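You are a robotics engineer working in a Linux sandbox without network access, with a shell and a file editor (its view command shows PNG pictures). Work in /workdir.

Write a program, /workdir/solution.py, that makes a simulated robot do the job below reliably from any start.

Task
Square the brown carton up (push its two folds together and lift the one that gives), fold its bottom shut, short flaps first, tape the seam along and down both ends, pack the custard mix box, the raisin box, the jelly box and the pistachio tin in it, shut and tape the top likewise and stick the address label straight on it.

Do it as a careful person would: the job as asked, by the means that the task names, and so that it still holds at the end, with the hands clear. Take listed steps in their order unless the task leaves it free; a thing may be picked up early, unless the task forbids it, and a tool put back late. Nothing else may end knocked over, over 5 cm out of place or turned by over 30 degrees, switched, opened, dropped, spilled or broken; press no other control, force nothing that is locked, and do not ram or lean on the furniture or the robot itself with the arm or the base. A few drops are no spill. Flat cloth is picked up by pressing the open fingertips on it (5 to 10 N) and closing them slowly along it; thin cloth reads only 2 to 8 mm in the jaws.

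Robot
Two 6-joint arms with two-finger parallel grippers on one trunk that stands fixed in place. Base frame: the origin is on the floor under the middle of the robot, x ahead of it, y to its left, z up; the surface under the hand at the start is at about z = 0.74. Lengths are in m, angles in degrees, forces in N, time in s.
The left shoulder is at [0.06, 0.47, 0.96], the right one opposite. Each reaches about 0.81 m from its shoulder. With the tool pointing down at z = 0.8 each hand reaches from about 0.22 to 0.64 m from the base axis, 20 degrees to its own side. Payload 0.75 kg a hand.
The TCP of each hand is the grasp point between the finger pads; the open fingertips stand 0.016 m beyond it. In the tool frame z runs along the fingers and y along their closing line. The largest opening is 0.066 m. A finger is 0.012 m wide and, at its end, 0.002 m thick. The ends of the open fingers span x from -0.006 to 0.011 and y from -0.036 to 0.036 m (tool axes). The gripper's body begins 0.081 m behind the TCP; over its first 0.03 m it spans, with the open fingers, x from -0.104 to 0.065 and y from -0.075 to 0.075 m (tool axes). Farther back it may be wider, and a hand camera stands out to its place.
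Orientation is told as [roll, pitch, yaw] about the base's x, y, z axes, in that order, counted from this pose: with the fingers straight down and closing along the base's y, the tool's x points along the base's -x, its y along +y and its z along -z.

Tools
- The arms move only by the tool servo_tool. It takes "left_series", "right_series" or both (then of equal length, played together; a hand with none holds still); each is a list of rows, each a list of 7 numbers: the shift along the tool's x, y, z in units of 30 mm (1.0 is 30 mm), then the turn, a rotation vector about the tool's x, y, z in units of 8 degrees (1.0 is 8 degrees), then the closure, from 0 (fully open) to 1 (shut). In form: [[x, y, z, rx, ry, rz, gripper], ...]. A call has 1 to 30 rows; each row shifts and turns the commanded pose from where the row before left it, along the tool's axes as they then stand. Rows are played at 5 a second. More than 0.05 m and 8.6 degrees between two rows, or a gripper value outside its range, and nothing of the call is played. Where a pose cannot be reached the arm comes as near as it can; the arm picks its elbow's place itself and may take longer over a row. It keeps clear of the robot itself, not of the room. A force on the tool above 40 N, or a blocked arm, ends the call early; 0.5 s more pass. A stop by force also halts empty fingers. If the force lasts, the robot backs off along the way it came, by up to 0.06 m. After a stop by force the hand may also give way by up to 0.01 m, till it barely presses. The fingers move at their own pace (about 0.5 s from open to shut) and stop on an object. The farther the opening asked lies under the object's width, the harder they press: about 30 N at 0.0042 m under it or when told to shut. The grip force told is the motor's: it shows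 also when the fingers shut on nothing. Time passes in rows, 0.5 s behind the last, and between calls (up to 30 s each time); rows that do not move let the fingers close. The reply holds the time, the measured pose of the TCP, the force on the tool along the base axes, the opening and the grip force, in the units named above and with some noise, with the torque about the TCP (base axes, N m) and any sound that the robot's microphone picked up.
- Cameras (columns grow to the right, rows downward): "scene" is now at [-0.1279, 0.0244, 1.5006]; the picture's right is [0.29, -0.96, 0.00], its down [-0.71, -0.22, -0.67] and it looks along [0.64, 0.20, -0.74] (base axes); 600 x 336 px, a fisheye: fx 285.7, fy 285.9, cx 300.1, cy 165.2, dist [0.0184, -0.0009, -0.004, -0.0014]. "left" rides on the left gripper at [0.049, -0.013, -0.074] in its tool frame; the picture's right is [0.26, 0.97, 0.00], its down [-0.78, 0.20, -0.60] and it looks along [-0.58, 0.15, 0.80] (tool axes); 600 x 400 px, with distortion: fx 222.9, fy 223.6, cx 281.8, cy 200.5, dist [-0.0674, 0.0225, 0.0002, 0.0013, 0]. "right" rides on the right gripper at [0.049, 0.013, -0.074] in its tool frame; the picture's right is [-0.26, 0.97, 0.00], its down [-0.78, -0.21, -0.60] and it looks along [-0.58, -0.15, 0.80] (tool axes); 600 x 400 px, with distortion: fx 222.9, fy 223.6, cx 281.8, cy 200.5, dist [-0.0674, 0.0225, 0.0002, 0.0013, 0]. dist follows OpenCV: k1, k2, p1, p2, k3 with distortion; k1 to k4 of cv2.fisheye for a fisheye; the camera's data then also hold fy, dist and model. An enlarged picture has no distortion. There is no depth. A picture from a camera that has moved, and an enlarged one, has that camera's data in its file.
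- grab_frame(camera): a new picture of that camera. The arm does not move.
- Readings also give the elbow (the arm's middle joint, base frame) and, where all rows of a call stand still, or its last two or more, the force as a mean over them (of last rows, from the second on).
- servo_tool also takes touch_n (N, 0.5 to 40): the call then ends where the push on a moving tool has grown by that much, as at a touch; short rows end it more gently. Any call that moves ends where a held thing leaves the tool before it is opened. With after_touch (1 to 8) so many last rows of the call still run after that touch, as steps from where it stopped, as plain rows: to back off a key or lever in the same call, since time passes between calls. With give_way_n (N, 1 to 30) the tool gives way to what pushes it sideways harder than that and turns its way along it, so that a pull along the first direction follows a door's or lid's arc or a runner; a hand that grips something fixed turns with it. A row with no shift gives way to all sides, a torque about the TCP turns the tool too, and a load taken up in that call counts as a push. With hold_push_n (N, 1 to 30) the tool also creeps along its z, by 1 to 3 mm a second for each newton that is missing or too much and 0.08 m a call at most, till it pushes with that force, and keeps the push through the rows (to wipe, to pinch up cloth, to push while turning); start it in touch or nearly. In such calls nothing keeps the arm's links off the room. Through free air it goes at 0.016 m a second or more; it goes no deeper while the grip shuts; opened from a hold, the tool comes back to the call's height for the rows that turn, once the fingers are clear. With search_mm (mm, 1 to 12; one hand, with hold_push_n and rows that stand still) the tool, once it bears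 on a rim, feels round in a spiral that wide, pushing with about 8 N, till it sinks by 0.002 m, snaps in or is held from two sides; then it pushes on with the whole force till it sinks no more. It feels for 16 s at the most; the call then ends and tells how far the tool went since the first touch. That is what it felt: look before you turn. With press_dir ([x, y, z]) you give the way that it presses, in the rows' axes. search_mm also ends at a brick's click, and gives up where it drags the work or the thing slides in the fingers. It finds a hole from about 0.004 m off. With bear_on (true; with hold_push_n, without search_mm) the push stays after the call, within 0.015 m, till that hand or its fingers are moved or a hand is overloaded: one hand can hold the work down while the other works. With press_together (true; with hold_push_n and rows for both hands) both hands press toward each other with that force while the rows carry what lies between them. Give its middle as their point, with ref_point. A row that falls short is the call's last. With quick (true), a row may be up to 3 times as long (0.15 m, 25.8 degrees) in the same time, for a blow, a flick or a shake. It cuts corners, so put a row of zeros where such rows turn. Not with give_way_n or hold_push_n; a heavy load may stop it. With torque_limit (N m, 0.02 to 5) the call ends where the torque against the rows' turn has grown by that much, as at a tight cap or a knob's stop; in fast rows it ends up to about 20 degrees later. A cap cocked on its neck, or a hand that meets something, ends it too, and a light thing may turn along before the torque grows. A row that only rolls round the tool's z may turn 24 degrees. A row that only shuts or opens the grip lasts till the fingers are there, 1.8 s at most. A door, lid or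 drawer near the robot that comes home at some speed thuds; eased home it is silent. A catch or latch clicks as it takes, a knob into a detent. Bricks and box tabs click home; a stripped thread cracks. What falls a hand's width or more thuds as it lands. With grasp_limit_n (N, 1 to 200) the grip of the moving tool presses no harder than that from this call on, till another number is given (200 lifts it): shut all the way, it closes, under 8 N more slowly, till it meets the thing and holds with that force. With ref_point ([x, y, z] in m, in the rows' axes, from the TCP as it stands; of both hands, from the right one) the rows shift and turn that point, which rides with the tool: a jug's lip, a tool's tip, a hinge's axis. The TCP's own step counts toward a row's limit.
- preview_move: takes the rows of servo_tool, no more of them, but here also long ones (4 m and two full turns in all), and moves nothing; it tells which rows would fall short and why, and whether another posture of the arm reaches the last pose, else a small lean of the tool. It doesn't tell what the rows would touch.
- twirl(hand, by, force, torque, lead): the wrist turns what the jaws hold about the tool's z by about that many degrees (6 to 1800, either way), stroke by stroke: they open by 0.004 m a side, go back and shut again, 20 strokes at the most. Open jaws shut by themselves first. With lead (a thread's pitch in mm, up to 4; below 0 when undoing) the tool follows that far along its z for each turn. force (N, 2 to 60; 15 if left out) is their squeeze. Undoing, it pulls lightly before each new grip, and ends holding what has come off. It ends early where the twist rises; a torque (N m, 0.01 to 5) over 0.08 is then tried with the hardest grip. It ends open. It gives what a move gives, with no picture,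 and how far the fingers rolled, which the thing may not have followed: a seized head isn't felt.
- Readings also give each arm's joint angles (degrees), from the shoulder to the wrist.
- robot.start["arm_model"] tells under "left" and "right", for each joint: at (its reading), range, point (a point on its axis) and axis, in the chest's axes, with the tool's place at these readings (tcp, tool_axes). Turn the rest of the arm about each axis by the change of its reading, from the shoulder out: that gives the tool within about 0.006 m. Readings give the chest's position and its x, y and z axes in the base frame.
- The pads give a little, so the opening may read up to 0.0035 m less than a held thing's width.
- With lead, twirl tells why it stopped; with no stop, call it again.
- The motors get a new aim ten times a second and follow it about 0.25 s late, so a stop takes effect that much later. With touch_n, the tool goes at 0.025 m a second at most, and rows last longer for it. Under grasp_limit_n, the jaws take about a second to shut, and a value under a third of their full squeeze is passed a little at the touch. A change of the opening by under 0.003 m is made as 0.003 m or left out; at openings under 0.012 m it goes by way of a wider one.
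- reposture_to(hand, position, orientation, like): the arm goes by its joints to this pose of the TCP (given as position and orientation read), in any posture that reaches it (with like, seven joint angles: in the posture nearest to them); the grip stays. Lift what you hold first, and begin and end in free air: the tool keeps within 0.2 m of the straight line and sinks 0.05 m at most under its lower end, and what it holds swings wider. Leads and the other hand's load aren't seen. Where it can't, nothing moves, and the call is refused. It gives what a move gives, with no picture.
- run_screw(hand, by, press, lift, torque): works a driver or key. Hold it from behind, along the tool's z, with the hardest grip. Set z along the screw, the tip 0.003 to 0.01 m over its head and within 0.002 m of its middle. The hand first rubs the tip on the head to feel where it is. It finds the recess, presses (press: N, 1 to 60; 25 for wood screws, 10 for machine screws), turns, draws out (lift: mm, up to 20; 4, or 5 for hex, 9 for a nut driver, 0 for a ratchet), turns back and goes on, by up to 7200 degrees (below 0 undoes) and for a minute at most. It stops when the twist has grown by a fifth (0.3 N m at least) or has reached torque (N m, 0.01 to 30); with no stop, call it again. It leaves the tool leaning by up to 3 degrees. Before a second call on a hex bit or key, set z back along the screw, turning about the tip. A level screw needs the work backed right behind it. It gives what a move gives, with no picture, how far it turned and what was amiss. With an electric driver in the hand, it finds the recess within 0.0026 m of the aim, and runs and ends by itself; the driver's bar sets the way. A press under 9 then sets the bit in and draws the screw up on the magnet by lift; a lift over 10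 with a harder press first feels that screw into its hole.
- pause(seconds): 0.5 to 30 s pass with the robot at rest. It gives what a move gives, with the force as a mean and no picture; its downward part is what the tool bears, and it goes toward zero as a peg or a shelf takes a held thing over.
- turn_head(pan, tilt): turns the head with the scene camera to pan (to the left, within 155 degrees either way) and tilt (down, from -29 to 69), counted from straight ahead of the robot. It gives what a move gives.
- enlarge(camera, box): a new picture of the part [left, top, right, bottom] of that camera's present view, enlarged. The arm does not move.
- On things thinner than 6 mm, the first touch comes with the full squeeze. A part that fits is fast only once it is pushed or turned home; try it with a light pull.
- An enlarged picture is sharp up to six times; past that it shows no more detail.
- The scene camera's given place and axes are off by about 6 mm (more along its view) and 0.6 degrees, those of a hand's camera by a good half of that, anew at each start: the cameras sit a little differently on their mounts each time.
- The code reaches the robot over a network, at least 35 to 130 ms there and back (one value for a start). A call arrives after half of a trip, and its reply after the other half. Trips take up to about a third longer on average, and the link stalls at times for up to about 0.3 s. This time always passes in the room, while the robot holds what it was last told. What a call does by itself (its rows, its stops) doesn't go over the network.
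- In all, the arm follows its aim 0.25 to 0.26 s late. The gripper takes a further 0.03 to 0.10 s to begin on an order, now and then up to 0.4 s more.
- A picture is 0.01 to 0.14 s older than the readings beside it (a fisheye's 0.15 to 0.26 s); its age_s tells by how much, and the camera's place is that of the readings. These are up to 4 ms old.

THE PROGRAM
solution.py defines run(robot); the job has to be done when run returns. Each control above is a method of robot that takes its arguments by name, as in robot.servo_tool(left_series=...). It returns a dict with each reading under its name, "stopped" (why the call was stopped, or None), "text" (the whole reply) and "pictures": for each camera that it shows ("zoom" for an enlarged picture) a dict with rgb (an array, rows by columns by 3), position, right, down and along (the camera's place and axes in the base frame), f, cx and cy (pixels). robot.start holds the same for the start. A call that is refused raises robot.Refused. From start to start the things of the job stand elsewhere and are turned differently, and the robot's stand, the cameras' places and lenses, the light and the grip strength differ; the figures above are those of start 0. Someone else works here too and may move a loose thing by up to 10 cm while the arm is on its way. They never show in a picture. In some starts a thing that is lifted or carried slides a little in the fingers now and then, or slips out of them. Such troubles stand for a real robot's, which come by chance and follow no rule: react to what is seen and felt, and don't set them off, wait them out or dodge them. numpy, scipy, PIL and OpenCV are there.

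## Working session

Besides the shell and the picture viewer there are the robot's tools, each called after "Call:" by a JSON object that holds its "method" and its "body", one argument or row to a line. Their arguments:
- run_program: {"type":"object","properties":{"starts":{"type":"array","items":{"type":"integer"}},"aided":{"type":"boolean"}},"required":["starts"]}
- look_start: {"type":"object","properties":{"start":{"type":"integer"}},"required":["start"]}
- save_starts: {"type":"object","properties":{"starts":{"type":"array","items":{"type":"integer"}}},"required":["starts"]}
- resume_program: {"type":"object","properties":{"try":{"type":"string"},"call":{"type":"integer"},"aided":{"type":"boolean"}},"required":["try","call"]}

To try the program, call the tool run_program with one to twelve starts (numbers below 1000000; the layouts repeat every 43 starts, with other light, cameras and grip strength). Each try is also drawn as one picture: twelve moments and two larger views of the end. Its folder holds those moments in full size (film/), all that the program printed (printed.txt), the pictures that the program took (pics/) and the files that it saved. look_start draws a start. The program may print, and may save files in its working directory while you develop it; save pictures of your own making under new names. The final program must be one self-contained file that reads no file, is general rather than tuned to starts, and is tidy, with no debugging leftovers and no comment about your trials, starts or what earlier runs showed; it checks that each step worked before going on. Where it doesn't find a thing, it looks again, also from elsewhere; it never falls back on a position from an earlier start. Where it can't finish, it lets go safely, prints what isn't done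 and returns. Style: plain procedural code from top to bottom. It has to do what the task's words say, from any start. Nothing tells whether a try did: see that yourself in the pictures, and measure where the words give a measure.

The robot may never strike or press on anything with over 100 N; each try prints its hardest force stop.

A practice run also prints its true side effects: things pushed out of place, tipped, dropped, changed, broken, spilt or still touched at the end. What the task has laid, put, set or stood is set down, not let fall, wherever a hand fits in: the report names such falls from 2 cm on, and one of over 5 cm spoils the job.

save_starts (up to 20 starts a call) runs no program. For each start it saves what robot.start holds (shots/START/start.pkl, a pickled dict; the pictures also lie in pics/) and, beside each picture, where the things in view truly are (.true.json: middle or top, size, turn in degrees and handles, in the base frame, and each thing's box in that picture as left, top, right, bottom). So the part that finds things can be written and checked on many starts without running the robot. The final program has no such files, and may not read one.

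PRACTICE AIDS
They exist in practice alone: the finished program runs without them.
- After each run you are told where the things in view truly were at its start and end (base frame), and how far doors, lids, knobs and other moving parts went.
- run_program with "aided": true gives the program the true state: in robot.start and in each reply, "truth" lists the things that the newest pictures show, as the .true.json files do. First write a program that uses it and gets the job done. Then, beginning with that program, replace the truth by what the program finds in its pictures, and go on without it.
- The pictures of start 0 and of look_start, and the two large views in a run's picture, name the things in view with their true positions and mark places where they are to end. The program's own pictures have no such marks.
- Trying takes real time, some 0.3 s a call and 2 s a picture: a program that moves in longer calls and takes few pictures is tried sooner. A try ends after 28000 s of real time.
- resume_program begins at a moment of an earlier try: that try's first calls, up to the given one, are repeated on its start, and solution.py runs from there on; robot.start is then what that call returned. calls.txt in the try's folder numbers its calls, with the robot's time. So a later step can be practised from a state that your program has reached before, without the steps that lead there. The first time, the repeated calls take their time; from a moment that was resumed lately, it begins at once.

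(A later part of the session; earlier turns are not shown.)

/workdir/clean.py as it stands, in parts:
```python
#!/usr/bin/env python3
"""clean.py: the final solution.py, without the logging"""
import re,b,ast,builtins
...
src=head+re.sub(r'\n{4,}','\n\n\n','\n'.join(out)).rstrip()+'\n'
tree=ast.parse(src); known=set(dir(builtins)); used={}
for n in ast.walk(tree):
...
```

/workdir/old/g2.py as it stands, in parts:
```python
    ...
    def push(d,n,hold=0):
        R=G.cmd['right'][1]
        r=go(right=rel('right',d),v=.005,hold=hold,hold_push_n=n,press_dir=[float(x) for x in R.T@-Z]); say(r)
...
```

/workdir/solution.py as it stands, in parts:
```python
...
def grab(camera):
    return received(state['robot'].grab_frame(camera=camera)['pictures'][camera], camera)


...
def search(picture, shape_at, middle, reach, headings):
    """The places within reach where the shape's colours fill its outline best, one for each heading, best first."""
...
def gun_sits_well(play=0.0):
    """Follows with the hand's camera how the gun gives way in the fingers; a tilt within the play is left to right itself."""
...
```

```bash
cd /workdir && sed -n 1830,2230p solution.py
```

```text
            break
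        if read_pose(hand)[0][2] < place[2] + 0.025:
            move(**{hand: shifted(hand, -Z * 0.008)}, speed=0.004, free=False)
            break
    else:
        raise RuntimeError(f"the {arms[hand]['holds']} has not come down in its place")
    release(hand)
    move(**{hand: (place + Z * height, axes)}, speed=0.015)


def hand_over(hand, name):
    """Sets the thing down where both hands reach it."""
    place, lean = off_edge(HANDOVER), 10 * (hand == 'right')
    set_down(hand, roomiest(hand, [goods_grip(name, place, side, lean) for side in (X, -X)]), 0.06)
    state['goods'][name] = place
    park(hand)


def is_packed(box, name, foot):
    """Looks into the carton with the right hand."""
    arms['right']['grip'] = 0.0
    swing(right=looking_at('right', box_point(box, 0, 0, -0.05), Z, 0.3, -box['along']), wait=3)
    score, place = search(grab('right'), lambda place: goods_shape(name, place, FLOOR + foot), box['centre'], 0.09, range(0, 180, 15))[0]
    park('right')
    return score > 0.3


def find_dropped(name):
    """Seeks a thing that has slipped out of the fingers; it may have landed on its side."""
    def shape_at(numbers):
        return goods_shape(name, numbers, numbers[3])

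    def fits(on_side):
        state['on_side'] = on_side
        return match('scene', shape_at, state['goods'][name], spread, 0.2, headings)[1] + 0.1 * (name not in on_side)

    spread, headings = (0.01, 0.01, 5, 0.0001), range(0, 180, 10)
    if 'tin' not in name:
        state['on_side'] = max(state['on_side'] - {name}, state['on_side'] | {name}, key=fits)
    state['goods'][name] = find(name, shape_at, state['goods'][name], spread, 0.2, headings)


def pack(name):
    """Puts the thing into that end of the carton which is less full."""
    box = bring_to(BENCH)
    end = min(state['stacks'], key=state['stacks'].get)
    foot = state['stacks'][end]
    if name not in state['dropped'] or not is_packed(box, name, foot):
        if name in state['dropped']:
            find_dropped(name)
            state['dropped'].remove(name)
        if state['goods'][name][1] > off_edge(HANDOVER)[1] + 0.035:
            take_goods('left', name, state['goods'][name], 0)
            hand_over('left', name)
        take_goods('right', name, state['goods'][name], 10)
        inside = vec(*box_point(box, 0.046 * end, 0, 0)[:2], 0, FLOOR + foot)
        set_down('right', goods_grip(name, inside, box['along'] * end, 10), 0.21 - foot)
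        if not is_packed(box, name, foot):
            state['dropped'].add(name)
            raise RuntimeError(f'the {name} is not seen in the carton')
    state['stacks'][end] += goods_size(name)[2]


# ---------------------------------------------------------------- the label
# Its place is the middle of its free end, and its heading points to the other end.

FEEDER, LABEL_PINCH, LABEL_ASIDE = TABLE + 0.075, 0.017, -0.032


def label_shape(place, height=FEEDER, slopes=(0, 0, 0)):
    """The label as three strips, each with its own slope."""
    end, along = frame_at(place, height)
    ends = np.cumsum([end] + [(along * cos(slope) - Z * sin(slope)) * 0.038 for slope in slopes], 0)
    return [('white', np.array([point + np.cross(Z, along) * v for point in pair for v in (-0.038, 0.038)]))
            for pair in zip(ends, ends[1:])]


def label_grip(hand, point, along, tilt, slip=np.zeros(3)):
    """The fingertips one over the other, pointing along the label; `slip` is their shift and turn in its plane."""
    frame = rot(np.cross(Z, along), tilt) @ rot(Z, heading(along))
    return point + frame @ vec(*slip[:2], 0), frame @ rot(Z, slip[2]) @ tool_axes(X, Y * SIDE[hand])


def label_skew(hand, place):
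    """How far the hand turns from the label's length, so that its wrist bends to the side."""
    bearing = heading(frame_at(place)[0] - shoulder(hand))
    return SIDE[hand] * np.clip(14 - SIDE[hand] * wrap(place[2] - bearing), 0, 30)


def take_label(place):
    """Pinches the end that juts out of the feeder and peels the label off."""
    def grip(hand, depth, up=0.0, tilt=22):
        end, along = frame_at(place, FEEDER)
        return label_grip(hand, end + along * depth + Z * up, along, tilt, vec(0, 0, label_skew(hand, place)))

    peel = ((0.016, 0.015, 18), (0.02, 0.03, 10), (0.028, 0.05, 8))
    for _ in range(4):
        hand = 'left' if all(allowed(solve('left', grip('left', *stage))) for stage in ((0.02,), *peel)) else 'right'
        arms[hand]['grip'] = 0.0
        swing(**{hand: grip(hand, -0.05, 0.06)})
        move(**{hand: grip(hand, -0.012, 0.004)}, speed=0.015)
        settle(hand)
        if lies_at([close_up(grab('scene'), label_shape(place))], label_shape(place)):
            approach(hand, grip(hand, 0.015))
            settle(hand)
            jaws(**{hand: 1}, grasp_limit_n=200)
            move(**{hand: [grip(hand, *stage) for stage in peel]}, speed=0.006, free=False)
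            move(**{hand: grip(hand, -0.12, 0.13, 8)}, speed=0.015)
            if not lies_at([close_up(grab('scene'), label_shape(place))], label_shape(place), 0.88):
                arms[hand].update(holds='label', load=np.array([(x, y, 0.1) for x in (-0.07, 0.07) for y in (-0.04, 0.04)]))
                state['label'] = hand, label_skew(hand, place)
                return
            jaws(**{hand: 0})
        move(**{hand: grip(hand, -0.08, 0.08)}, speed=0.02)
        park(hand)
        place = find('label', label_shape, place)
    raise RuntimeError('the label cannot be taken from its feeder')


def press_label(hand, box, places):
    """Presses on the label at these places along the seam, and stays on the last one."""
    def over(u, up):
        axes = leaning(box['along'] * SIDE[hand], 22 if hand == 'right' else 42, box['along'])
        return {hand: in_reach(hand, box_point(box, u, LABEL_ASIDE, SHUT + up), axes)}

    arms[hand]['grip'] = 0.35
    swing(**over(places[0], 0.06))
    for before, u in zip(places[:1] + places, places):
        move(**over(before, 0.014), speed=0.01, free=False)
        move(**over(u, 0.014), speed=0.01, free=False, wait=0)
        move(**over(u, 0), speed=0.005, free=False, push={hand: -Z * 8})


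def lift_off(hand):
    move(**{hand: shifted(hand, Z * 0.014)}, speed=0.01, free=False)
    move(**{hand: shifted(hand, Z * 0.055)})
    park(hand)


def stick_label(box, hand, skew):
    """Lays the label along the near half of the top; the other hand pins it there, and the right one presses the rest on."""
    other, along = HANDS[hand == 'left'], box['along'] * -SIDE[hand]
    middle, slip = box_point(box, 0, LABEL_ASIDE, SHUT), vec(0, 0, skew)

    def hold(height, tilt, up=0.0):
        point = middle + along * (0.06 - np.sqrt(0.096 ** 2 - height ** 2)) + Z * (height + up)
        return {hand: label_grip(hand, point, along, tilt, slip)}

    swing(**hold(0.045, 8, 0.06))
    move(**hold(0.045, 8, 0.008), speed=0.012)
    settle(hand)
    check_unmoved('carton', box['shape'])
    tips = read_pose(hand)[0]
    wanted = vec(*(tips - along * LABEL_PINCH)[:2], heading(along), 24, 29)
    found = sight('scene', lambda numbers: label_shape(numbers, tips[2] + 0.003, (8, *numbers[3:])), wanted,
                  (0.004, 0.004, 6, 6, 6), 0.02, wanted[2] + np.arange(-24, 25, 6))
    if found is None:
        raise RuntimeError('the label is not seen in the hand')
    offset = rot(Z, -found[2]) @ (tips - frame_at(found)[0])
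    slip = vec(offset[0] - LABEL_PINCH, offset[1], skew + wanted[2] - found[2])
    for height, tilt in ((0.045, 8), (0.03, 14), (0.018, 25), (0.009, 36)):
        move(**hold(height, tilt), speed=0.005, turn=3)
    arms[hand]['holds'] = 'stuck label'
    press_label(other, box, [u * SIDE[other] for u in (0.045, 0.022, 0)])
    release(hand, 0.8)
    move(**{hand: shifted(hand, Z * 0.012 - along * 0.03)}, speed=0.004, free=False)
    move(**{hand: shifted(hand, Z * 0.04 - along * 0.04)}, speed=0.015)
    park(hand)
    lift_off(other)
    press_label('right', box, [u * SIDE[hand] for u in (0.022, 0.047)])
    lift_off('right')


def check_label(box):
    end = box_point(box, 0.057, LABEL_ASIDE, SHUT)
    wanted = vec(*end[:2], heading(-box['along']))
    found = find('label', lambda place: label_shape(place, end[2]), wanted, reach=0.04)
    if abs(wrap(found[2] - wanted[2], 180)) > 6:
        raise RuntimeError('the label sits askew')


# ---------------------------------------------------------------- the job

BENCH, TIPPING = vec(0.375, -0.21, 122), vec(0.295, -0.17, 94)
AJAR = (80, 80, 72, 72)


def bring_to(goal):
    """Finds the carton and, unless it stands there, takes it to the goal."""
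    for _ in range(4):
        box = find_again()
        if not box['lying'] and (np.abs(wrap(box['place'] - goal)) < (0.018, 0.018, 6)).all():
            return box
        expect(goal, box['rim'], box['flaps'])
        if box['open']:
            stand_up(box, goal)
        else:
            slide(box, goal)
        park(*HANDS)
    raise RuntimeError('the carton cannot be brought into place')


def find_tube(near):
    """Place of the carton and the angle by which it has risen."""
    spread, headings = (0.01, 0.01, 5, 10), near[2] + TURNS
    guess = max((match('scene', flat_shape, vec(*near[:3], angle), spread, 0.15, headings) for angle in range(2, 100, 18)),
                key=lambda found: found[1])[0]
    return find('carton', flat_shape, guess, spread, least=0.55)


def open_carton():
    place = find_tube(state['places']['carton']) if state['tried_folds'] else vec(0, 0, 0, 0)
    if place[3] < 8:
        place = lay_ready()
    state['places']['carton'], state['tried_folds'] = place[:3], True
    middle, along = frame_at(place)
    if len(place) == 3 or place[3] < 78:
        square_up(place)
        park(*HANDS)
        middle = middle - along * fold_travel(place)
    rim = middle + along * 0.075 - np.cross(along, Z) * WALL / 2
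    if abs(find_carton((vec(*rim[:2], heading(along)), BOTTOM_UP, (0, 0, 0, 0), True))['shear']) > 14:
        raise RuntimeError('the carton has not stayed square')


def shut_flaps():
    """Folds the flaps, and leaves the left hand holding them down."""
    box = bring_to(BENCH)
    if box['open']:
        fold_short_flaps(box)
        expect(box['place'], box['rim'], (55, 55, 0, 0))
        expect(box['place'], box['rim'], AJAR)
        fold_long_flaps(box)
    else:
        arms['right']['grip'] = 0.0
        swing(right=over_seam(box, FLAP + 0.005), wait=3)
    take_over_seam(box)
    park('right')
    box = find_carton((box['place'], box['rim'], (), False))
    expect(box['place'], box['rim'], AJAR)
    return box


def shut_and_tape():
    right_fallen_gun()
    if not state['fresh_tape']:
        box = shut_flaps()
        take_gun()
        tape_right_end(box)
        hold_corner(box)
        tape_left_end(box)
        put_gun_back()
        back_off('left', 0.05)
        release('left')
    elif not is_home(state['places']['tape gun']):
        take_gun()
        put_gun_back()
    park(*HANDS)
    box = find_carton((state['box']['place'], state['box']['rim'], (), False))
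    state['fresh_tape'] = False
    if not is_taped(box, 0.044 if state['strips'].count(box['rim']) < 2 else 0.028):
        raise RuntimeError('the tape leaves part of the seam bare')


def turn_over():
    if not find_again()['lying']:
        box = bring_to(off_edge(TIPPING))
        rim = box['centre'] + np.cross(box['along'], Z) * 0.105
        expect(vec(*rim[:2], box['place'][2]), UPRIGHT, lying=True)
        tip_over(box)
        park(*HANDS)
        if not find_again()['lying']:
            raise RuntimeError('the carton has not tipped over')


def make_ready_for_packing():
    box = bring_to(BENCH)
    spread_flaps(box)
    park(*HANDS)
    if find_carton((box['place'], UPRIGHT, (-5, 0, -20, -27), False))['flaps'][2:].max() > -8:
        raise RuntimeError('the long flaps do not stay open')


def fetch_label():
    """Takes the label, with the carton drawn nearer where the feeder stands behind it."""
    place = find('label', label_shape, vec(0.53, 0.05, 0), reach=0.35)
    end, along = frame_at(place)
    bring_to(BENCH if (end - along * 0.12)[1] > -0.03 else off_edge(TIPPING))
    take_label(place)


def label_carton():
    hand, skew = state['label']
    if arms[hand]['holds']:
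        stick_label(find_again(), hand, skew)
    check_label(find_again())


def put_board_back():
    if state['board'] is None:
        return
    home = state['board'][0]
    bring_to(vec(0.34, max(home[1] - 0.228, -0.29), 94))
    for _ in range(4):
        place = state['board'][1] = find_board(state['board'][1], 0.05)
        if place[1] < home[1] + 0.03:
            return
        state['board'][1] = shove('left', place, BOARD_SIZE, place[1] - home[1] - 0.01, 0.004)
    raise RuntimeError('the board does not go back to its place')


def let_go(hand):
    """Sets down what the hand holds, but for the label, or notes where it was lost, and draws the hand back."""
    aim_at_reading(hand)
    holds, (x, y, z) = arms[hand]['holds'], arms[hand]['aim'][0]
    if holds in (*GOODS, 'tape gun'):
        jaws(**{hand: 1})
    if holds == 'label':
        move(**{hand: shifted(hand, Z * 0.05)}, speed=0.01)
    elif holds == 'tape gun' and read_gap(hand) > 0.008:
        move(right=shifted(hand, Z * max(0.01, GUN_WAY[2] + 0.05 - z)), speed=0.015)
        put_gun_back()
    elif holds in GOODS:
        move(**{hand: shifted(hand, Z * max(0.01, TABLE + (0.24 if y < -0.08 else 0.1) - z))}, speed=0.015)
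        if read_gap(hand) > 0.012:
            hand_over(hand, holds)
        else:
            release(hand)
            state['goods'][holds] = vec(x, y, 0, TABLE)
            state['dropped'].add(holds)
    else:
        release(hand, min(arms[hand]['grip'], 0.65))
        back_off(hand, 0.03)
        move(**{hand: shifted(hand, Z * 0.02)})


def attempt(name, step, *details):
    """Does a step, and tells whether it got through without trouble."""
    try:
        step(*details)
        return True
    except (RuntimeError, state['robot'].Refused) as trouble:
        print(f'Trouble while trying to {name}: {trouble}')
        return False


def put_down_here(hand):
    """Lowers what the hand still holds till it meets something, and lets go of it."""
    aim_at_reading(hand)
    approach(hand, shifted(hand, Z * (TABLE + 0.015 - arms[hand]['aim'][0][2])))
    place, holds = read_pose(hand)[0], arms[hand]['holds']
    release(hand)
    if holds in GOODS:
        state['goods'][holds] = vec(*place[:2], 0, TABLE)
        state['dropped'].add(holds)
    move(**{hand: shifted(hand, Z * 0.06)}, speed=0.015)


def recover():
    """Frees both hands and moves them aside; tells whether that worked."""
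    for hand in HANDS[::-1]:
        if not any(attempt(f'draw the {hand} hand back', let_go, hand) for _ in range(3)):
            attempt(f'free the {hand} hand', put_down_here if arms[hand]['holds'] else lift_by_joints, hand)
    if any(arms[hand]['holds'] not in (None, 'label') for hand in HANDS):
        return False
    if any(attempt('move the arms aside', park, *HANDS) for _ in range(2)):
        for hand in HANDS:
            attempt(f'steady the {hand} arm', reposture, hand, arms[hand]['joints'])
    return True


def achieve(name, step, *details):
    """Does a step, and begins it anew where it goes wrong."""
    for _ in range(6):
        if attempt(name, step, *details):
            return True
        if not recover():
            break
    return False


STEPS = [('find the things', survey), ('make room', make_room), ('square the carton up', open_carton),
         ('shut and tape the bottom', shut_and_tape), ('turn the carton over', turn_over),
         ('stand the carton open', make_ready_for_packing), *[('pack the ' + name, pack, name) for name in GOODS],
         ('shut and tape the top', shut_and_tape), ('take the label', fetch_label), ('stick the label on', label_carton),
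         ('leave the board in its place', put_board_back)]


def run(robot):
    wake_up(robot)
    for number, step in enumerate(STEPS):
        if not achieve(*step):
            for hand in HANDS:
                if arms[hand]['holds']:
                    attempt(f'empty the {hand} hand', put_down_here, hand)
            attempt('move the arms aside', park, *HANDS)
            print('Not done:', '; '.join(name for name, *_ in STEPS[number:]))
            return
    print('Done: the carton is packed, taped and labelled.')
```

```bash
cd /workdir && cat > /tmp/e.py <<'E'
s=open('clean.py').read()
add='''src=src.replace("    well = gun_sits_well(1.5 * (push[2] < 0))\\n    if not well:","    if not gun_sits_well(1.5 * (push[2] < 0)):")
src=src.replace("    score, place = search(grab('right'), lambda","    score, _ = search(grab('right'), lambda")
tree=ast.parse'''
s=s.replace('tree=ast.parse',add,1)
open('clean.py','w').write(s)
E
python3 /tmp/e.py && ./clean.py && diff solution.py keep/clean_c.py; cp solution.py keep/clean_d.py
```

```text
unknown set()
2228 lines, longest 151
1505c1505,1506
<     if not gun_sits_well(1.5 * (push[2] < 0)):
---
>     well = gun_sits_well(1.5 * (push[2] < 0))
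>     if not well:
1851c1852
<     score, _ = search(grab('right'), lambda place: goods_shape(name, place, FLOOR + foot), box['centre'], 0.09, range(0, 180, 15))[0]
---
>     score, place = search(grab('right'), lambda place: goods_shape(name, place, FLOOR + foot), box['centre'], 0.09, range(0, 180, 15))[0]
```

Call:
{"method": "run_program", "body": {
  "starts": [40,41,42,83,84,102,103,104,105,106,107,108]
}}

```text
start 40: the program ran to its end; ended at 1344 s after 814 calls; force stops 0; side effects: none; picture: runs/131_start40/film.png
truly, at the start (base frame, m): brown carton middle [0.469, -0.112, 0.742], turned -62.0 degrees; custard mix box middle [0.377, 0.223, 0.771], turned -174.0 degrees; brown carton inside top [0.427, -0.134, 0.818], turned -62.0 degrees; raisin box middle [0.377, 0.112, 0.765], turned -174.0 degrees; jelly box middle [0.497, 0.118, 0.764], turned -90.0 degrees; pistachio tin middle [0.502, 0.229, 0.771], turned -177.0 degrees; address label middle [0.649, 0.145, 0.815], turned -129.0 degrees; brown carton left bottom flap middle [0.377, -0.126, 0.748], turned to 0.0 degrees (shut 90.0, open 0.0); brown carton front bottom flap middle [0.388, -0.155, 0.742], turned to 0.0 degrees (shut 90.0, open 0.0); brown carton left wall middle [0.455, -0.086, 0.748], turned to 2.0 degrees (shut 90.0, open 0.0); brown carton back bottom flap middle [0.458, -0.287, 0.751], turned to 0.0 degrees (shut 90.0, open 0.0); goods board middle [0.435, 0.165, 0.745], turned -177.0 degrees; brown carton back wall middle [0.539, -0.245, 0.751], turned to 178.0 degrees (shut 90.0, open 0.0); brown carton left top flap middle [0.532, -0.045, 0.748], turned to 0.0 degrees (shut 90.0, open 0.0); brown carton front top flap middle [0.55, -0.07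, 0.742], turned to 0.0 degrees (shut 90.0, open 0.0); brown carton back top flap middle [0.619, -0.203, 0.751], turned to 0.0 degrees (shut 90.0, open 0.0)
truly, at the end (base frame, m): brown carton middle [0.442, -0.17, 0.795], turned -60.0 degrees; raisin box middle [0.355, -0.17, 0.805], turned 121.0 degrees; address label middle [0.345, -0.226, 0.85], turned -150.0 degrees; red tape gun middle [0.497, -0.479, 0.769], turned 8.0 degrees; brown carton right top flap middle [0.411, -0.268, 0.844], turned to 89.9 degrees (shut 90.0, open 0.0); brown carton right wall middle [0.43, -0.301, 0.795], turned to 90.1 degrees (shut 90.0, open 0.0); brown carton back top flap middle [0.343, -0.228, 0.848], turned to 90.2 degrees (shut 90.0, open 0.0); brown carton back wall middle [0.31, -0.247, 0.795], turned to 89.9 degrees (shut 90.0, open 0.0); goods board middle [0.435, 0.165, 0.745], turned -177.0 degrees
truly, parts that move: brown carton left bottom flap turns from 90 (shut) to 0 (open) degrees: 0 at the start, 0 to 105.8 on the way, 89.7 at the end; brown carton front bottom flap turns from 90 (shut) to 0 (open) degrees: 0 at the start, -3.1 to 90.3 on the way, 90 at the end; brown carton left wall turns from 90 (shut) to 0 (open) degrees: 2 at the start, 2 to 135 on the way, 90.1 at the end; brown carton back bottom flap turns from 90 (shut) to 0 (open) degrees: 0 at the start, -9.9 to 90.3 on the way, 90 at the end; brown carton back wall turns from 90 (shut) to 0 (open) degrees: 178 at the start, 45 to 178 on the way, 89.9 at the end; brown carton left top flap turns from 90 (shut) to 0 (open) degrees: 0 at the start, -5.4 to 105.4 on the way, 90 at the end; brown carton front top flap turns from 90 (shut) to 0 (open) degrees: 0 at the start, -37.7 to 90.3 on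 the way, 90.2 at the end; brown carton back top flap turns from 90 (shut) to 0 (open) degrees: 0 at the start, -50.3 to 90.3 on the way, 90.2 at the end
Done: the carton is packed, taped and labelled.

start 41: the program ran to its end; ended at 1233 s after 732 calls; force stops 0; side effects: none; picture: runs/131_start41/film.png
truly, at the start (base frame, m): brown carton middle [0.398, -0.075, 0.742], turned -90.0 degrees; custard mix box middle [0.288, 0.145, 0.771], turned -87.0 degrees; brown carton inside top [0.35, -0.075, 0.818], turned -90.0 degrees; raisin box middle [0.398, 0.14, 0.765], turned -87.0 degrees; jelly box middle [0.398, 0.26, 0.764], turned -3.0 degrees; pistachio tin middle [0.288, 0.27, 0.771], turned -90.0 degrees; address label middle [0.572, 0.15, 0.815], turned -90.0 degrees; brown carton left bottom flap middle [0.31, -0.045, 0.748], turned to 0.0 degrees (shut 90.0, open 0.0); brown carton front bottom flap middle [0.306, -0.075, 0.742], turned to 0.0 degrees (shut 90.0, open 0.0); brown carton left wall middle [0.398, -0.045, 0.748], turned to 2.0 degrees (shut 90.0, open 0.0); brown carton back bottom flap middle [0.306, -0.225, 0.751], turned to 0.0 degrees (shut 90.0, open 0.0); brown carton back wall middle [0.398, -0.225, 0.751], turned to 178.0 degrees (shut 90.0, open 0.0); brown carton left top flap middle [0.485, -0.045, 0.748], turned to 0.0 degrees (shut 90.0, open 0.0); brown carton front top flap middle [0.489, -0.075, 0.742], turned to 0.0 degrees (shut 90.0, open 0.0); brown carton back top flap middle [0.489, -0.225, 0.751], turned to 0.0 degrees (shut 90.0, open 0.0); goods board middle [0.348, 0.2, 0.745], turned -90.0 degrees
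truly, at the end (base frame, m): brown carton middle [0.434, -0.174, 0.795], turned -55.0 degrees; raisin box middle [0.347, -0.183, 0.805], turned 125.0 degrees; address label middle [0.343, -0.237, 0.85], turned -145.0 degrees; red tape gun middle [0.479, -0.485, 0.769], turned 11.0 degrees; goods board middle [0.348, 0.2, 0.745], turned -90.0 degrees; brown carton right top flap middle [0.411, -0.275, 0.844], turned to 89.9 degrees (shut 90.0, open 0.0); brown carton right wall middle [0.433, -0.306, 0.795], turned to 89.5 degrees (shut 90.0, open 0.0); brown carton back top flap middle [0.341, -0.242, 0.848], turned to 90.2 degrees (shut 90.0, open 0.0); brown carton back wall middle [0.309, -0.264, 0.795], turned to 90.5 degrees (shut 90.0, open 0.0)
truly, parts that move: brown carton left bottom flap turns from 90 (shut) to 0 (open) degrees: 0 at the start, 0 to 105.9 on the way, 89.7 at the end; brown carton front bottom flap turns from 90 (shut) to 0 (open) degrees: 0 at the start, -3.4 to 90.3 on the way, 90 at the end; brown carton left wall turns from 90 (shut) to 0 (open) degrees: 2 at the start, 2 to 134.9 on the way, 89.5 at the end; brown carton back bottom flap turns from 90 (shut) to 0 (open) degrees: 0 at the start, -10.9 to 90.3 on the way, 90 at the end; brown carton back wall turns from 90 (shut) to 0 (open) degrees: 178 at the start, 45.1 to 178 on the way, 90.5 at the end; brown carton left top flap turns from 90 (shut) to 0 (open) degrees: 0 at the start, 0 to 105.8 on the way, 89.9 at the end; brown carton front top flap turns from 90 (shut) to 0 (open) degrees: 0 at the start, -58.1 to 90.3 on the way, 90.2 at the end; brown carton back top flap turns from 90 (shut) to 0 (open) degrees: 0 at the start, -49.6 to 90.3 on the way, 90.2 at the end
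Done: the carton is packed, taped and labelled.

start 42: the program ran to its end; ended at 1260 s after 753 calls; force stops 0; side effects: none; picture: runs/131_start42/film.png
truly, at the start (base frame, m): brown carton middle [0.397, -0.075, 0.742], turned -90.0 degrees; custard mix box middle [0.288, 0.145, 0.771], turned -87.0 degrees; brown carton inside top [0.35, -0.075, 0.818], turned -90.0 degrees; raisin box middle [0.398, 0.14, 0.765], turned -87.0 degrees; jelly box middle [0.398, 0.26, 0.764], turned -3.0 degrees; pistachio tin middle [0.288, 0.27, 0.771], turned -90.0 degrees; address label middle [0.572, 0.15, 0.815], turned -90.0 degrees; goods board middle [0.348, 0.2, 0.745], turned -90.0 degrees; brown carton left bottom flap middle [0.31, -0.045, 0.748], turned to 0.0 degrees (shut 90.0, open 0.0); brown carton front bottom flap middle [0.306, -0.075, 0.742], turned to 0.0 degrees (shut 90.0, open 0.0); brown carton back bottom flap middle [0.306, -0.225, 0.751], turned to 0.0 degrees (shut 90.0, open 0.0); brown carton left wall middle [0.397, -0.045, 0.748], turned to 2.0 degrees (shut 90.0, open 0.0); brown carton back wall middle [0.397, -0.225, 0.751], turned to 178.0 degrees (shut 90.0, open 0.0); label feeder middle [0.598, 0.15, 0.777], turned -90.0 degrees; brown carton left top flap middle [0.485, -0.045, 0.748], turned to 0.0 degrees (shut 90.0, open 0.0); brown carton front top flap middle [0.489, -0.075, 0.742], turned to 0.0 degrees (shut 90.0, open 0.0)
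truly, at the end (base frame, m): brown carton middle [0.439, -0.16, 0.795], turned -55.0 degrees; raisin box middle [0.352, -0.169, 0.805], turned 125.0 degrees; address label middle [0.352, -0.225, 0.85], turned -146.0 degrees; red tape gun middle [0.479, -0.484, 0.769], turned 11.0 degrees; goods board middle [0.348, 0.2, 0.745], turned -90.0 degrees; brown carton right top flap middle [0.415, -0.261, 0.844], turned to 89.9 degrees (shut 90.0, open 0.0); brown carton right wall middle [0.438, -0.292, 0.795], turned to 89.5 degrees (shut 90.0, open 0.0); brown carton back top flap middle [0.345, -0.227, 0.848], turned to 90.2 degrees (shut 90.0, open 0.0); brown carton back wall middle [0.314, -0.249, 0.795], turned to 90.5 degrees (shut 90.0, open 0.0)
truly, parts that move: brown carton left bottom flap turns from 90 (shut) to 0 (open) degrees: 0 at the start, 0 to 103 on the way, 89.7 at the end; brown carton front bottom flap turns from 90 (shut) to 0 (open) degrees: 0 at the start, -4.7 to 90.3 on the way, 90 at the end; brown carton back bottom flap turns from 90 (shut) to 0 (open) degrees: 0 at the start, -11 to 90.3 on the way, 90 at the end; brown carton left wall turns from 90 (shut) to 0 (open) degrees: 2 at the start, 2 to 133.8 on the way, 89.5 at the end; brown carton back wall turns from 90 (shut) to 0 (open) degrees: 178 at the start, 46.2 to 178 on the way, 90.5 at the end; brown carton left top flap turns from 90 (shut) to 0 (open) degrees: 0 at the start, -10.7 to 106 on the way, 89.9 at the end; brown carton front top flap turns from 90 (shut) to 0 (open) degrees: 0 at the start, -26.1 to 90.3 on the way, 90.2 at the end; brown carton back top flap turns from 90 (shut) to 0 (open) degrees: 0 at the start, -50.4 to 90.3 on the way, 90.2 at the end
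Done: the carton is packed, taped and labelled.

start 83: the program ran to its end; ended at 1331 s after 779 calls; force stops 0; side effects: none; picture: runs/131_start83/film.png
truly, at the start (base frame, m): brown carton middle [0.469, -0.112, 0.742], turned -62.0 degrees; custard mix box middle [0.377, 0.223, 0.771], turned -174.0 degrees; brown carton inside top [0.427, -0.134, 0.818], turned -62.0 degrees; raisin box middle [0.377, 0.112, 0.765], turned -174.0 degrees; jelly box middle [0.497, 0.118, 0.764], turned -90.0 degrees; pistachio tin middle [0.502, 0.229, 0.771], turned -177.0 degrees; address label middle [0.649, 0.145, 0.815], turned -129.0 degrees; brown carton left bottom flap middle [0.377, -0.126, 0.748], turned to 0.0 degrees (shut 90.0, open 0.0); goods board middle [0.435, 0.165, 0.745], turned -177.0 degrees; brown carton front bottom flap middle [0.388, -0.155, 0.742], turned to 0.0 degrees (shut 90.0, open 0.0); brown carton left wall middle [0.455, -0.086, 0.748], turned to 2.0 degrees (shut 90.0, open 0.0); brown carton left top flap middle [0.532, -0.045, 0.748], turned to 0.0 degrees (shut 90.0, open 0.0); brown carton back bottom flap middle [0.458, -0.287, 0.751], turned to 0.0 degrees (shut 90.0, open 0.0); brown carton front top flap middle [0.55, -0.07, 0.742], turned to 0.0 degrees (shut 90.0, open 0.0); brown carton back wall middle [0.539, -0.245, 0.751], turned to 178.0 degrees (shut 90.0, open 0.0)
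truly, at the end (base frame, m): brown carton middle [0.444, -0.175, 0.795], turned -62.0 degrees; raisin box middle [0.355, -0.171, 0.805], turned -63.0 degrees; address label middle [0.349, -0.226, 0.85], turned -152.0 degrees; red tape gun middle [0.499, -0.482, 0.769], turned 8.0 degrees; brown carton right top flap middle [0.408, -0.271, 0.844], turned to 89.9 degrees (shut 90.0, open 0.0); brown carton right wall middle [0.426, -0.305, 0.795], turned to 89.9 degrees (shut 90.0, open 0.0); brown carton back top flap middle [0.342, -0.228, 0.848], turned to 90.2 degrees (shut 90.0, open 0.0); goods board middle [0.435, 0.165, 0.745], turned -177.0 degrees
truly, parts that move: brown carton left bottom flap turns from 90 (shut) to 0 (open) degrees: 0 at the start, 0 to 105.7 on the way, 89.7 at the end; brown carton front bottom flap turns from 90 (shut) to 0 (open) degrees: 0 at the start, -4.3 to 90.3 on the way, 90 at the end; brown carton left wall turns from 90 (shut) to 0 (open) degrees: 2 at the start, 2 to 135 on the way, 89.9 at the end; brown carton left top flap turns from 90 (shut) to 0 (open) degrees: 0 at the start, -11.8 to 105.5 on the way, 89.9 at the end; brown carton back bottom flap turns from 90 (shut) to 0 (open) degrees: 0 at the start, -10.3 to 90.3 on the way, 90 at the end; brown carton front top flap turns from 90 (shut) to 0 (open) degrees: 0 at the start, -28 to 90.3 on the way, 90.2 at the end; brown carton back wall turns from 90 (shut) to 0 (open) degrees: 178 at the start, 45 to 178 on the way, 90.1 at the end; brown carton back top flap turns from 90 (shut) to 0 (open) degrees: 0 at the start, -49.9 to 90.3 on the way, 90.2 at the end
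Trouble while trying to pack the custard mix box: a move was stopped in row 5 (left hand): the held thing left the tool; the commanded pose is now the measured one
Done: the carton is packed, taped and labelled.

start 84: the program ran to its end; ended at 1282 s after 761 calls; force stops 0; side effects: none; picture: runs/131_start84/film.png
truly, at the start (base frame, m): brown carton middle [0.397, -0.075, 0.742], turned -90.0 degrees; custard mix box middle [0.288, 0.145, 0.771], turned -87.0 degrees; brown carton inside top [0.35, -0.075, 0.818], turned -90.0 degrees; raisin box middle [0.398, 0.14, 0.765], turned -87.0 degrees; jelly box middle [0.398, 0.26, 0.764], turned -3.0 degrees; pistachio tin middle [0.288, 0.27, 0.771], turned -90.0 degrees; address label middle [0.572, 0.15, 0.815], turned -90.0 degrees; goods board middle [0.348, 0.2, 0.745], turned -90.0 degrees; brown carton left bottom flap middle [0.31, -0.045, 0.748], turned to 0.0 degrees (shut 90.0, open 0.0); brown carton front bottom flap middle [0.306, -0.075, 0.742], turned to 0.0 degrees (shut 90.0, open 0.0); label feeder middle [0.598, 0.15, 0.777], turned -90.0 degrees; brown carton left wall middle [0.397, -0.045, 0.748], turned to 2.0 degrees (shut 90.0, open 0.0); brown carton back bottom flap middle [0.306, -0.225, 0.751], turned to 0.0 degrees (shut 90.0, open 0.0); brown carton back wall middle [0.397, -0.225, 0.751], turned to 178.0 degrees (shut 90.0, open 0.0); brown carton left top flap middle [0.485, -0.045, 0.748], turned to 0.0 degrees (shut 90.0, open 0.0); brown carton front top flap middle [0.489, -0.075, 0.742], turned to 0.0 degrees (shut 90.0, open 0.0)
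truly, at the end (base frame, m): brown carton middle [0.435, -0.185, 0.795], turned -62.0 degrees; raisin box middle [0.346, -0.179, 0.805], turned 117.0 degrees; address label middle [0.337, -0.234, 0.85], turned -152.0 degrees; red tape gun middle [0.482, -0.487, 0.769], turned 10.0 degrees; goods board middle [0.348, 0.2, 0.745], turned -90.0 degrees; brown carton right wall middle [0.416, -0.314, 0.795], turned to 90.8 degrees (shut 90.0, open 0.0); brown carton right top flap middle [0.399, -0.28, 0.844], turned to 89.9 degrees (shut 90.0, open 0.0); brown carton back top flap middle [0.332, -0.236, 0.848], turned to 90.2 degrees (shut 90.0, open 0.0); brown carton back wall middle [0.298, -0.254, 0.795], turned to 89.2 degrees (shut 90.0, open 0.0)
truly, parts that move: brown carton left bottom flap turns from 90 (shut) to 0 (open) degrees: 0 at the start, 0 to 105 on the way, 89.7 at the end; brown carton front bottom flap turns from 90 (shut) to 0 (open) degrees: 0 at the start, -3.3 to 90.3 on the way, 90 at the end; brown carton left wall turns from 90 (shut) to 0 (open) degrees: 2 at the start, 2 to 135 on the way, 90.8 at the end; brown carton back bottom flap turns from 90 (shut) to 0 (open) degrees: 0 at the start, -9.7 to 90.3 on the way, 90 at the end; brown carton back wall turns from 90 (shut) to 0 (open) degrees: 178 at the start, 45 to 178 on the way, 89.2 at the end; brown carton left top flap turns from 90 (shut) to 0 (open) degrees: 0 at the start, -5.3 to 105.6 on the way, 89.9 at the end; brown carton front top flap turns from 90 (shut) to 0 (open) degrees: 0 at the start, -42.2 to 90.3 on the way, 90.2 at the end; brown carton back top flap turns from 90 (shut) to 0 (open) degrees: 0 at the start, -49.9 to 90.3 on the way, 90.2 at the end
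Trouble while trying to pack the jelly box: a move was stopped in row 4 (left hand): the held thing left the tool; the commanded pose is now the measured one
Done: the carton is packed, taped and labelled.

start 102: the program ran to its end; ended at 1216 s after 714 calls; force stops 0; side effects: none; picture: runs/131_start102/film.png
truly, at the start (base frame, m): brown carton middle [0.391, -0.053, 0.742], turned -94.0 degrees; custard mix box middle [0.425, 0.294, 0.771], turned 86.0 degrees; brown carton inside top [0.344, -0.049, 0.818], turned -94.0 degrees; raisin box middle [0.317, 0.312, 0.765], turned 86.0 degrees; jelly box middle [0.302, 0.193, 0.764], turned 170.0 degrees; pistachio tin middle [0.41, 0.17, 0.771], turned 83.0 degrees; address label middle [0.621, 0.13, 0.815], turned -79.0 degrees; brown carton left bottom flap middle [0.306, -0.016, 0.748], turned to 0.0 degrees (shut 90.0, open 0.0); brown carton front bottom flap middle [0.3, -0.046, 0.742], turned to 0.0 degrees (shut 90.0, open 0.0); brown carton left wall middle [0.393, -0.023, 0.748], turned to 2.0 degrees (shut 90.0, open 0.0); brown carton back bottom flap middle [0.289, -0.196, 0.751], turned to 0.0 degrees (shut 90.0, open 0.0); brown carton back wall middle [0.38, -0.202, 0.751], turned to 178.0 degrees (shut 90.0, open 0.0); brown carton left top flap middle [0.48, -0.029, 0.748], turned to 0.0 degrees (shut 90.0, open 0.0); brown carton front top flap middle [0.482, -0.059, 0.742], turned to 0.0 degrees (shut 90.0, open 0.0); brown carton back top flap middle [0.471, -0.209, 0.751], turned to 0.0 degrees (shut 90.0, open 0.0); goods board middle [0.359, 0.247, 0.745], turned 83.0 degrees
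truly, at the end (base frame, m): brown carton middle [0.431, -0.163, 0.795], turned -56.0 degrees; raisin box middle [0.342, -0.167, 0.805], turned -56.0 degrees; address label middle [0.342, -0.224, 0.85], turned -147.0 degrees; red tape gun middle [0.465, -0.518, 0.769], turned 7.0 degrees; goods board middle [0.359, 0.247, 0.745], turned 83.0 degrees; brown carton right top flap middle [0.405, -0.263, 0.844], turned to 89.9 degrees (shut 90.0, open 0.0); brown carton right wall middle [0.426, -0.295, 0.795], turned to 90.0 degrees (shut 90.0, open 0.0); brown carton back top flap middle [0.335, -0.227, 0.848], turned to 90.2 degrees (shut 90.0, open 0.0); brown carton back wall middle [0.303, -0.248, 0.795], turned to 90.0 degrees (shut 90.0, open 0.0)
truly, parts that move: brown carton left bottom flap turns from 90 (shut) to 0 (open) degrees: 0 at the start, 0 to 105.6 on the way, 89.7 at the end; brown carton front bottom flap turns from 90 (shut) to 0 (open) degrees: 0 at the start, -2.8 to 90.3 on the way, 90 at the end; brown carton left wall turns from 90 (shut) to 0 (open) degrees: 2 at the start, 2 to 135 on the way, 90 at the end; brown carton back bottom flap turns from 90 (shut) to 0 (open) degrees: 0 at the start, -9.7 to 90.3 on the way, 90 at the end; brown carton back wall turns from 90 (shut) to 0 (open) degrees: 178 at the start, 45 to 178 on the way, 90 at the end; brown carton left top flap turns from 90 (shut) to 0 (open) degrees: 0 at the start, -11 to 105.6 on the way, 89.9 at the end; brown carton front top flap turns from 90 (shut) to 0 (open) degrees: 0 at the start, -27.9 to 90.3 on the way, 90.2 at the end; brown carton back top flap turns from 90 (shut) to 0 (open) degrees: 0 at the start, -51.6 to 90.3 on the way, 90.2 at the end
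Done: the carton is packed, taped and labelled.

start 103: the program ran to its end; ended at 1233 s after 743 calls; force stops 0; side effects: none; picture: runs/131_start103/film.png
truly, at the start (base frame, m): brown carton middle [0.401, -0.031, 0.742], turned -71.0 degrees; custard mix box middle [0.324, 0.178, 0.771], turned -88.0 degrees; brown carton inside top [0.356, -0.046, 0.818], turned -71.0 degrees; raisin box middle [0.434, 0.171, 0.765], turned -88.0 degrees; jelly box middle [0.435, 0.291, 0.764], turned -4.0 degrees; pistachio tin middle [0.325, 0.303, 0.771], turned -91.0 degrees; address label middle [0.603, 0.163, 0.815], turned -59.0 degrees; goods board middle [0.384, 0.232, 0.745], turned -91.0 degrees; brown carton left bottom flap middle [0.308, -0.031, 0.748], turned to 0.0 degrees (shut 90.0, open 0.0); brown carton front bottom flap middle [0.314, -0.06, 0.742], turned to 0.0 degrees (shut 90.0, open 0.0); brown carton left wall middle [0.391, -0.003, 0.748], turned to 2.0 degrees (shut 90.0, open 0.0); brown carton back bottom flap middle [0.362, -0.202, 0.751], turned to 0.0 degrees (shut 90.0, open 0.0); brown carton left top flap middle [0.474, 0.025, 0.748], turned to 0.0 degrees (shut 90.0, open 0.0); brown carton back wall middle [0.449, -0.173, 0.751], turned to 178.0 degrees (shut 90.0, open 0.0); label feeder middle [0.626, 0.176, 0.777], turned -59.0 degrees; brown carton front top flap middle [0.487, -0.002, 0.742], turned to 0.0 degrees (shut 90.0, open 0.0)
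truly, at the end (base frame, m): brown carton middle [0.444, -0.172, 0.795], turned -61.0 degrees; raisin box middle [0.358, -0.171, 0.805], turned 120.0 degrees; address label middle [0.351, -0.226, 0.85], turned -151.0 degrees; goods board middle [0.384, 0.232, 0.745], turned -91.0 degrees; red tape gun middle [0.52, -0.413, 0.769], turned -7.0 degrees; brown carton right wall middle [0.429, -0.303, 0.795], turned to 90.1 degrees (shut 90.0, open 0.0); brown carton right top flap middle [0.411, -0.269, 0.844], turned to 89.9 degrees (shut 90.0, open 0.0); brown carton back top flap middle [0.343, -0.228, 0.848], turned to 90.2 degrees (shut 90.0, open 0.0); brown carton back wall middle [0.31, -0.247, 0.795], turned to 89.9 degrees (shut 90.0, open 0.0)
truly, parts that move: brown carton left bottom flap turns from 90 (shut) to 0 (open) degrees: 0 at the start, 0 to 105.8 on the way, 89.7 at the end; brown carton front bottom flap turns from 90 (shut) to 0 (open) degrees: 0 at the start, -3.1 to 90.3 on the way, 90 at the end; brown carton left wall turns from 90 (shut) to 0 (open) degrees: 2 at the start, 2 to 135 on the way, 90.1 at the end; brown carton back bottom flap turns from 90 (shut) to 0 (open) degrees: 0 at the start, -10.4 to 90.3 on the way, 90 at the end; brown carton left top flap turns from 90 (shut) to 0 (open) degrees: 0 at the start, -11.6 to 105.6 on the way, 89.9 at the end; brown carton back wall turns from 90 (shut) to 0 (open) degrees: 178 at the start, 45 to 178 on the way, 89.9 at the end; brown carton front top flap turns from 90 (shut) to 0 (open) degrees: 0 at the start, -27.8 to 90.3 on the way, 90.2 at the end; brown carton back top flap turns from 90 (shut) to 0 (open) degrees: 0 at the start, -49 to 90.3 on the way, 90.2 at the end
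Done: the carton is packed, taped and labelled.

start 104: the program ran to its end; ended at 1278 s after 733 calls; force stops 0; side effects: none; picture: runs/131_start104/film.png
truly, at the start (base frame, m): custard mix box middle [0.297, 0.206, 0.771], turned -88.0 degrees; brown carton inside top [0.259, -0.037, 0.818], turned -101.0 degrees; raisin box middle [0.407, 0.199, 0.765], turned -88.0 degrees; jelly box middle [0.409, 0.319, 0.764], turned -4.0 degrees; pistachio tin middle [0.299, 0.331, 0.771], turned -91.0 degrees; address label middle [0.524, 0.19, 0.815], turned -81.0 degrees; goods board middle [0.358, 0.26, 0.745], turned -91.0 degrees; brown carton left wall middle [0.311, -0.017, 0.748], turned to 2.0 degrees (shut 90.0, open 0.0); brown carton left bottom flap middle [0.225, 0.0, 0.748], turned to 0.0 degrees (shut 90.0, open 0.0); brown carton front bottom flap middle [0.216, -0.029, 0.742], turned to 0.0 degrees (shut 90.0, open 0.0); brown carton left top flap middle [0.397, -0.033, 0.748], turned to 0.0 degrees (shut 90.0, open 0.0); label feeder middle [0.55, 0.194, 0.777], turned -81.0 degrees; brown carton front top flap middle [0.395, -0.063, 0.742], turned to 0.0 degrees (shut 90.0, open 0.0); brown carton back wall middle [0.277, -0.193, 0.751], turned to 178.0 degrees (shut 90.0, open 0.0); brown carton back bottom flap middle [0.187, -0.176, 0.751], turned to 0.0 degrees (shut 90.0, open 0.0); brown carton back top flap middle [0.367, -0.211, 0.751], turned to 0.0 degrees (shut 90.0, open 0.0)
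truly, at the end (base frame, m): brown carton middle [0.431, -0.172, 0.795], turned -56.0 degrees; raisin box middle [0.343, -0.179, 0.805], turned 123.0 degrees; address label middle [0.343, -0.233, 0.85], turned -145.0 degrees; red tape gun middle [0.37, -0.487, 0.769], turned 15.0 degrees; goods board middle [0.358, 0.26, 0.745], turned -91.0 degrees; brown carton right top flap middle [0.406, -0.272, 0.844], turned to 89.9 degrees (shut 90.0, open 0.0); brown carton right wall middle [0.428, -0.304, 0.795], turned to 89.7 degrees (shut 90.0, open 0.0); brown carton back top flap middle [0.336, -0.237, 0.848], turned to 90.2 degrees (shut 90.0, open 0.0); brown carton back wall middle [0.304, -0.259, 0.795], turned to 90.3 degrees (shut 90.0, open 0.0)
truly, parts that move: brown carton left wall turns from 90 (shut) to 0 (open) degrees: 2 at the start, 2 to 134.9 on the way, 89.7 at the end; brown carton left bottom flap turns from 90 (shut) to 0 (open) degrees: 0 at the start, 0 to 105.7 on the way, 89.7 at the end; brown carton front bottom flap turns from 90 (shut) to 0 (open) degrees: 0 at the start, -3.4 to 90.3 on the way, 90 at the end; brown carton left top flap turns from 90 (shut) to 0 (open) degrees: 0 at the start, 0 to 105.5 on the way, 89.9 at the end; brown carton front top flap turns from 90 (shut) to 0 (open) degrees: 0 at the start, -52.1 to 90.3 on the way, 90.2 at the end; brown carton back wall turns from 90 (shut) to 0 (open) degrees: 178 at the start, 45.1 to 178 on the way, 90.3 at the end; brown carton back bottom flap turns from 90 (shut) to 0 (open) degrees: 0 at the start, -10.2 to 90.3 on the way, 90 at the end; brown carton back top flap turns from 90 (shut) to 0 (open) degrees: 0 at the start, -48.7 to 90.3 on the way, 90.2 at the end
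Done: the carton is packed, taped and labelled.

start 105: the program ran to its end; ended at 1407 s after 856 calls; force stops 0; side effects: none; picture: runs/131_start105/film.png
truly, at the start (base frame, m): brown carton middle [0.397, -0.025, 0.742], turned -90.0 degrees; custard mix box middle [0.288, 0.195, 0.771], turned -87.0 degrees; brown carton inside top [0.35, -0.025, 0.818], turned -90.0 degrees; raisin box middle [0.398, 0.19, 0.765], turned -87.0 degrees; jelly box middle [0.398, 0.31, 0.764], turned -3.0 degrees; pistachio tin middle [0.288, 0.32, 0.771], turned -90.0 degrees; address label middle [0.572, 0.2, 0.815], turned -90.0 degrees; goods board middle [0.348, 0.25, 0.745], turned -90.0 degrees; brown carton left bottom flap middle [0.31, 0.005, 0.748], turned to 0.0 degrees (shut 90.0, open 0.0); brown carton front bottom flap middle [0.306, -0.025, 0.742], turned to 0.0 degrees (shut 90.0, open 0.0); label feeder middle [0.598, 0.2, 0.777], turned -90.0 degrees; brown carton left wall middle [0.397, 0.005, 0.748], turned to 2.0 degrees (shut 90.0, open 0.0); brown carton back bottom flap middle [0.306, -0.175, 0.751], turned to 0.0 degrees (shut 90.0, open 0.0); brown carton back wall middle [0.397, -0.175, 0.751], turned to 178.0 degrees (shut 90.0, open 0.0); brown carton left top flap middle [0.485, 0.005, 0.748], turned to 0.0 degrees (shut 90.0, open 0.0); brown carton front top flap middle [0.489, -0.025, 0.742], turned to 0.0 degrees (shut 90.0, open 0.0)
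truly, at the end (base frame, m): brown carton middle [0.432, -0.181, 0.795], turned -55.0 degrees; raisin box middle [0.345, -0.188, 0.805], turned 125.0 degrees; address label middle [0.342, -0.243, 0.85], turned -144.0 degrees; goods board middle [0.348, 0.25, 0.745], turned -90.0 degrees; red tape gun middle [0.471, -0.439, 0.769], turned 13.0 degrees; brown carton right top flap middle [0.408, -0.281, 0.844], turned to 89.8 degrees (shut 90.0, open 0.0); brown carton right wall middle [0.429, -0.312, 0.795], turned to 90.0 degrees (shut 90.0, open 0.0); brown carton back top flap middle [0.337, -0.246, 0.848], turned to 90.2 degrees (shut 90.0, open 0.0); brown carton back wall middle [0.305, -0.268, 0.795], turned to 90.0 degrees (shut 90.0, open 0.0)
truly, parts that move: brown carton left bottom flap turns from 90 (shut) to 0 (open) degrees: 0 at the start, 0 to 99.3 on the way, 89.7 at the end; brown carton front bottom flap turns from 90 (shut) to 0 (open) degrees: 0 at the start, -2.8 to 90.3 on the way, 90 at the end; brown carton left wall turns from 90 (shut) to 0 (open) degrees: 2 at the start, 2 to 135 on the way, 90 at the end; brown carton back bottom flap turns from 90 (shut) to 0 (open) degrees: 0 at the start, -11.8 to 90.3 on the way, 90 at the end; brown carton back wall turns from 90 (shut) to 0 (open) degrees: 178 at the start, 45 to 178 on the way, 90 at the end; brown carton left top flap turns from 90 (shut) to 0 (open) degrees: 0 at the start, 0 to 104.3 on the way, 89.8 at the end; brown carton front top flap turns from 90 (shut) to 0 (open) degrees: 0 at the start, -42.3 to 90.3 on the way, 90.2 at the end; brown carton back top flap turns from 90 (shut) to 0 (open) degrees: 0 at the start, -50.4 to 90.3 on the way, 90.2 at the end
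Trouble while trying to square the carton up: a fingertip has slipped off its fold
Trouble while trying to square the carton up: a fingertip has slipped off its fold
Done: the carton is packed, taped and labelled.

start 106: the program ran to its end; ended at 1298 s after 778 calls; force stops 0; side effects: none; picture: runs/131_start106/film.png
truly, at the start (base frame, m): brown carton middle [0.445, -0.128, 0.742], turned -94.0 degrees; custard mix box middle [0.32, 0.103, 0.771], turned -93.0 degrees; brown carton inside top [0.398, -0.124, 0.818], turned -94.0 degrees; raisin box middle [0.429, 0.087, 0.765], turned -93.0 degrees; jelly box middle [0.442, 0.206, 0.764], turned -9.0 degrees; pistachio tin middle [0.333, 0.228, 0.771], turned -96.0 degrees; address label middle [0.661, 0.092, 0.815], turned -115.0 degrees; brown carton front bottom flap middle [0.354, -0.121, 0.742], turned to 0.0 degrees (shut 90.0, open 0.0); brown carton back bottom flap middle [0.342, -0.271, 0.751], turned to 0.0 degrees (shut 90.0, open 0.0); brown carton left bottom flap middle [0.36, -0.091, 0.748], turned to 0.0 degrees (shut 90.0, open 0.0); brown carton back wall middle [0.433, -0.277, 0.751], turned to 178.0 degrees (shut 90.0, open 0.0); brown carton left wall middle [0.447, -0.098, 0.748], turned to 2.0 degrees (shut 90.0, open 0.0); brown carton front top flap middle [0.536, -0.135, 0.742], turned to 0.0 degrees (shut 90.0, open 0.0); brown carton left top flap middle [0.534, -0.105, 0.748], turned to 0.0 degrees (shut 90.0, open 0.0); brown carton back top flap middle [0.524, -0.284, 0.751], turned to 0.0 degrees (shut 90.0, open 0.0); goods board middle [0.386, 0.152, 0.745], turned -96.0 degrees
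truly, at the end (base frame, m): brown carton middle [0.44, -0.167, 0.795], turned -56.0 degrees; raisin box middle [0.353, -0.175, 0.805], turned -56.0 degrees; address label middle [0.35, -0.228, 0.85], turned -145.0 degrees; red tape gun middle [0.532, -0.548, 0.769], turned 2.0 degrees; brown carton right top flap middle [0.414, -0.267, 0.844], turned to 89.8 degrees (shut 90.0, open 0.0); brown carton right wall middle [0.436, -0.299, 0.795], turned to 90.0 degrees (shut 90.0, open 0.0); brown carton back top flap middle [0.344, -0.232, 0.848], turned to 90.1 degrees (shut 90.0, open 0.0); brown carton back wall middle [0.312, -0.253, 0.795], turned to 90.0 degrees (shut 90.0, open 0.0)
truly, parts that move: brown carton front bottom flap turns from 90 (shut) to 0 (open) degrees: 0 at the start, -1.6 to 90.3 on the way, 90 at the end; brown carton back bottom flap turns from 90 (shut) to 0 (open) degrees: 0 at the start, -11.9 to 90.3 on the way, 90 at the end; brown carton left bottom flap turns from 90 (shut) to 0 (open) degrees: 0 at the start, 0 to 105.4 on the way, 89.7 at the end; brown carton back wall turns from 90 (shut) to 0 (open) degrees: 178 at the start, 45 to 178 on the way, 90 at the end; brown carton left wall turns from 90 (shut) to 0 (open) degrees: 2 at the start, 2 to 135 on the way, 90 at the end; brown carton front top flap turns from 90 (shut) to 0 (open) degrees: 0 at the start, -52.2 to 90.3 on the way, 90.1 at the end; brown carton left top flap turns from 90 (shut) to 0 (open) degrees: 0 at the start, 0 to 105.6 on the way, 89.8 at the end; brown carton back top flap turns from 90 (shut) to 0 (open) degrees: 0 at the start, -47.7 to 90.3 on the way, 90.1 at the end
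Done: the carton is packed, taped and labelled.

start 107: the program ran to its end; ended at 1524 s after 860 calls; force stops 0; side effects: none; picture: runs/131_start107/film.png
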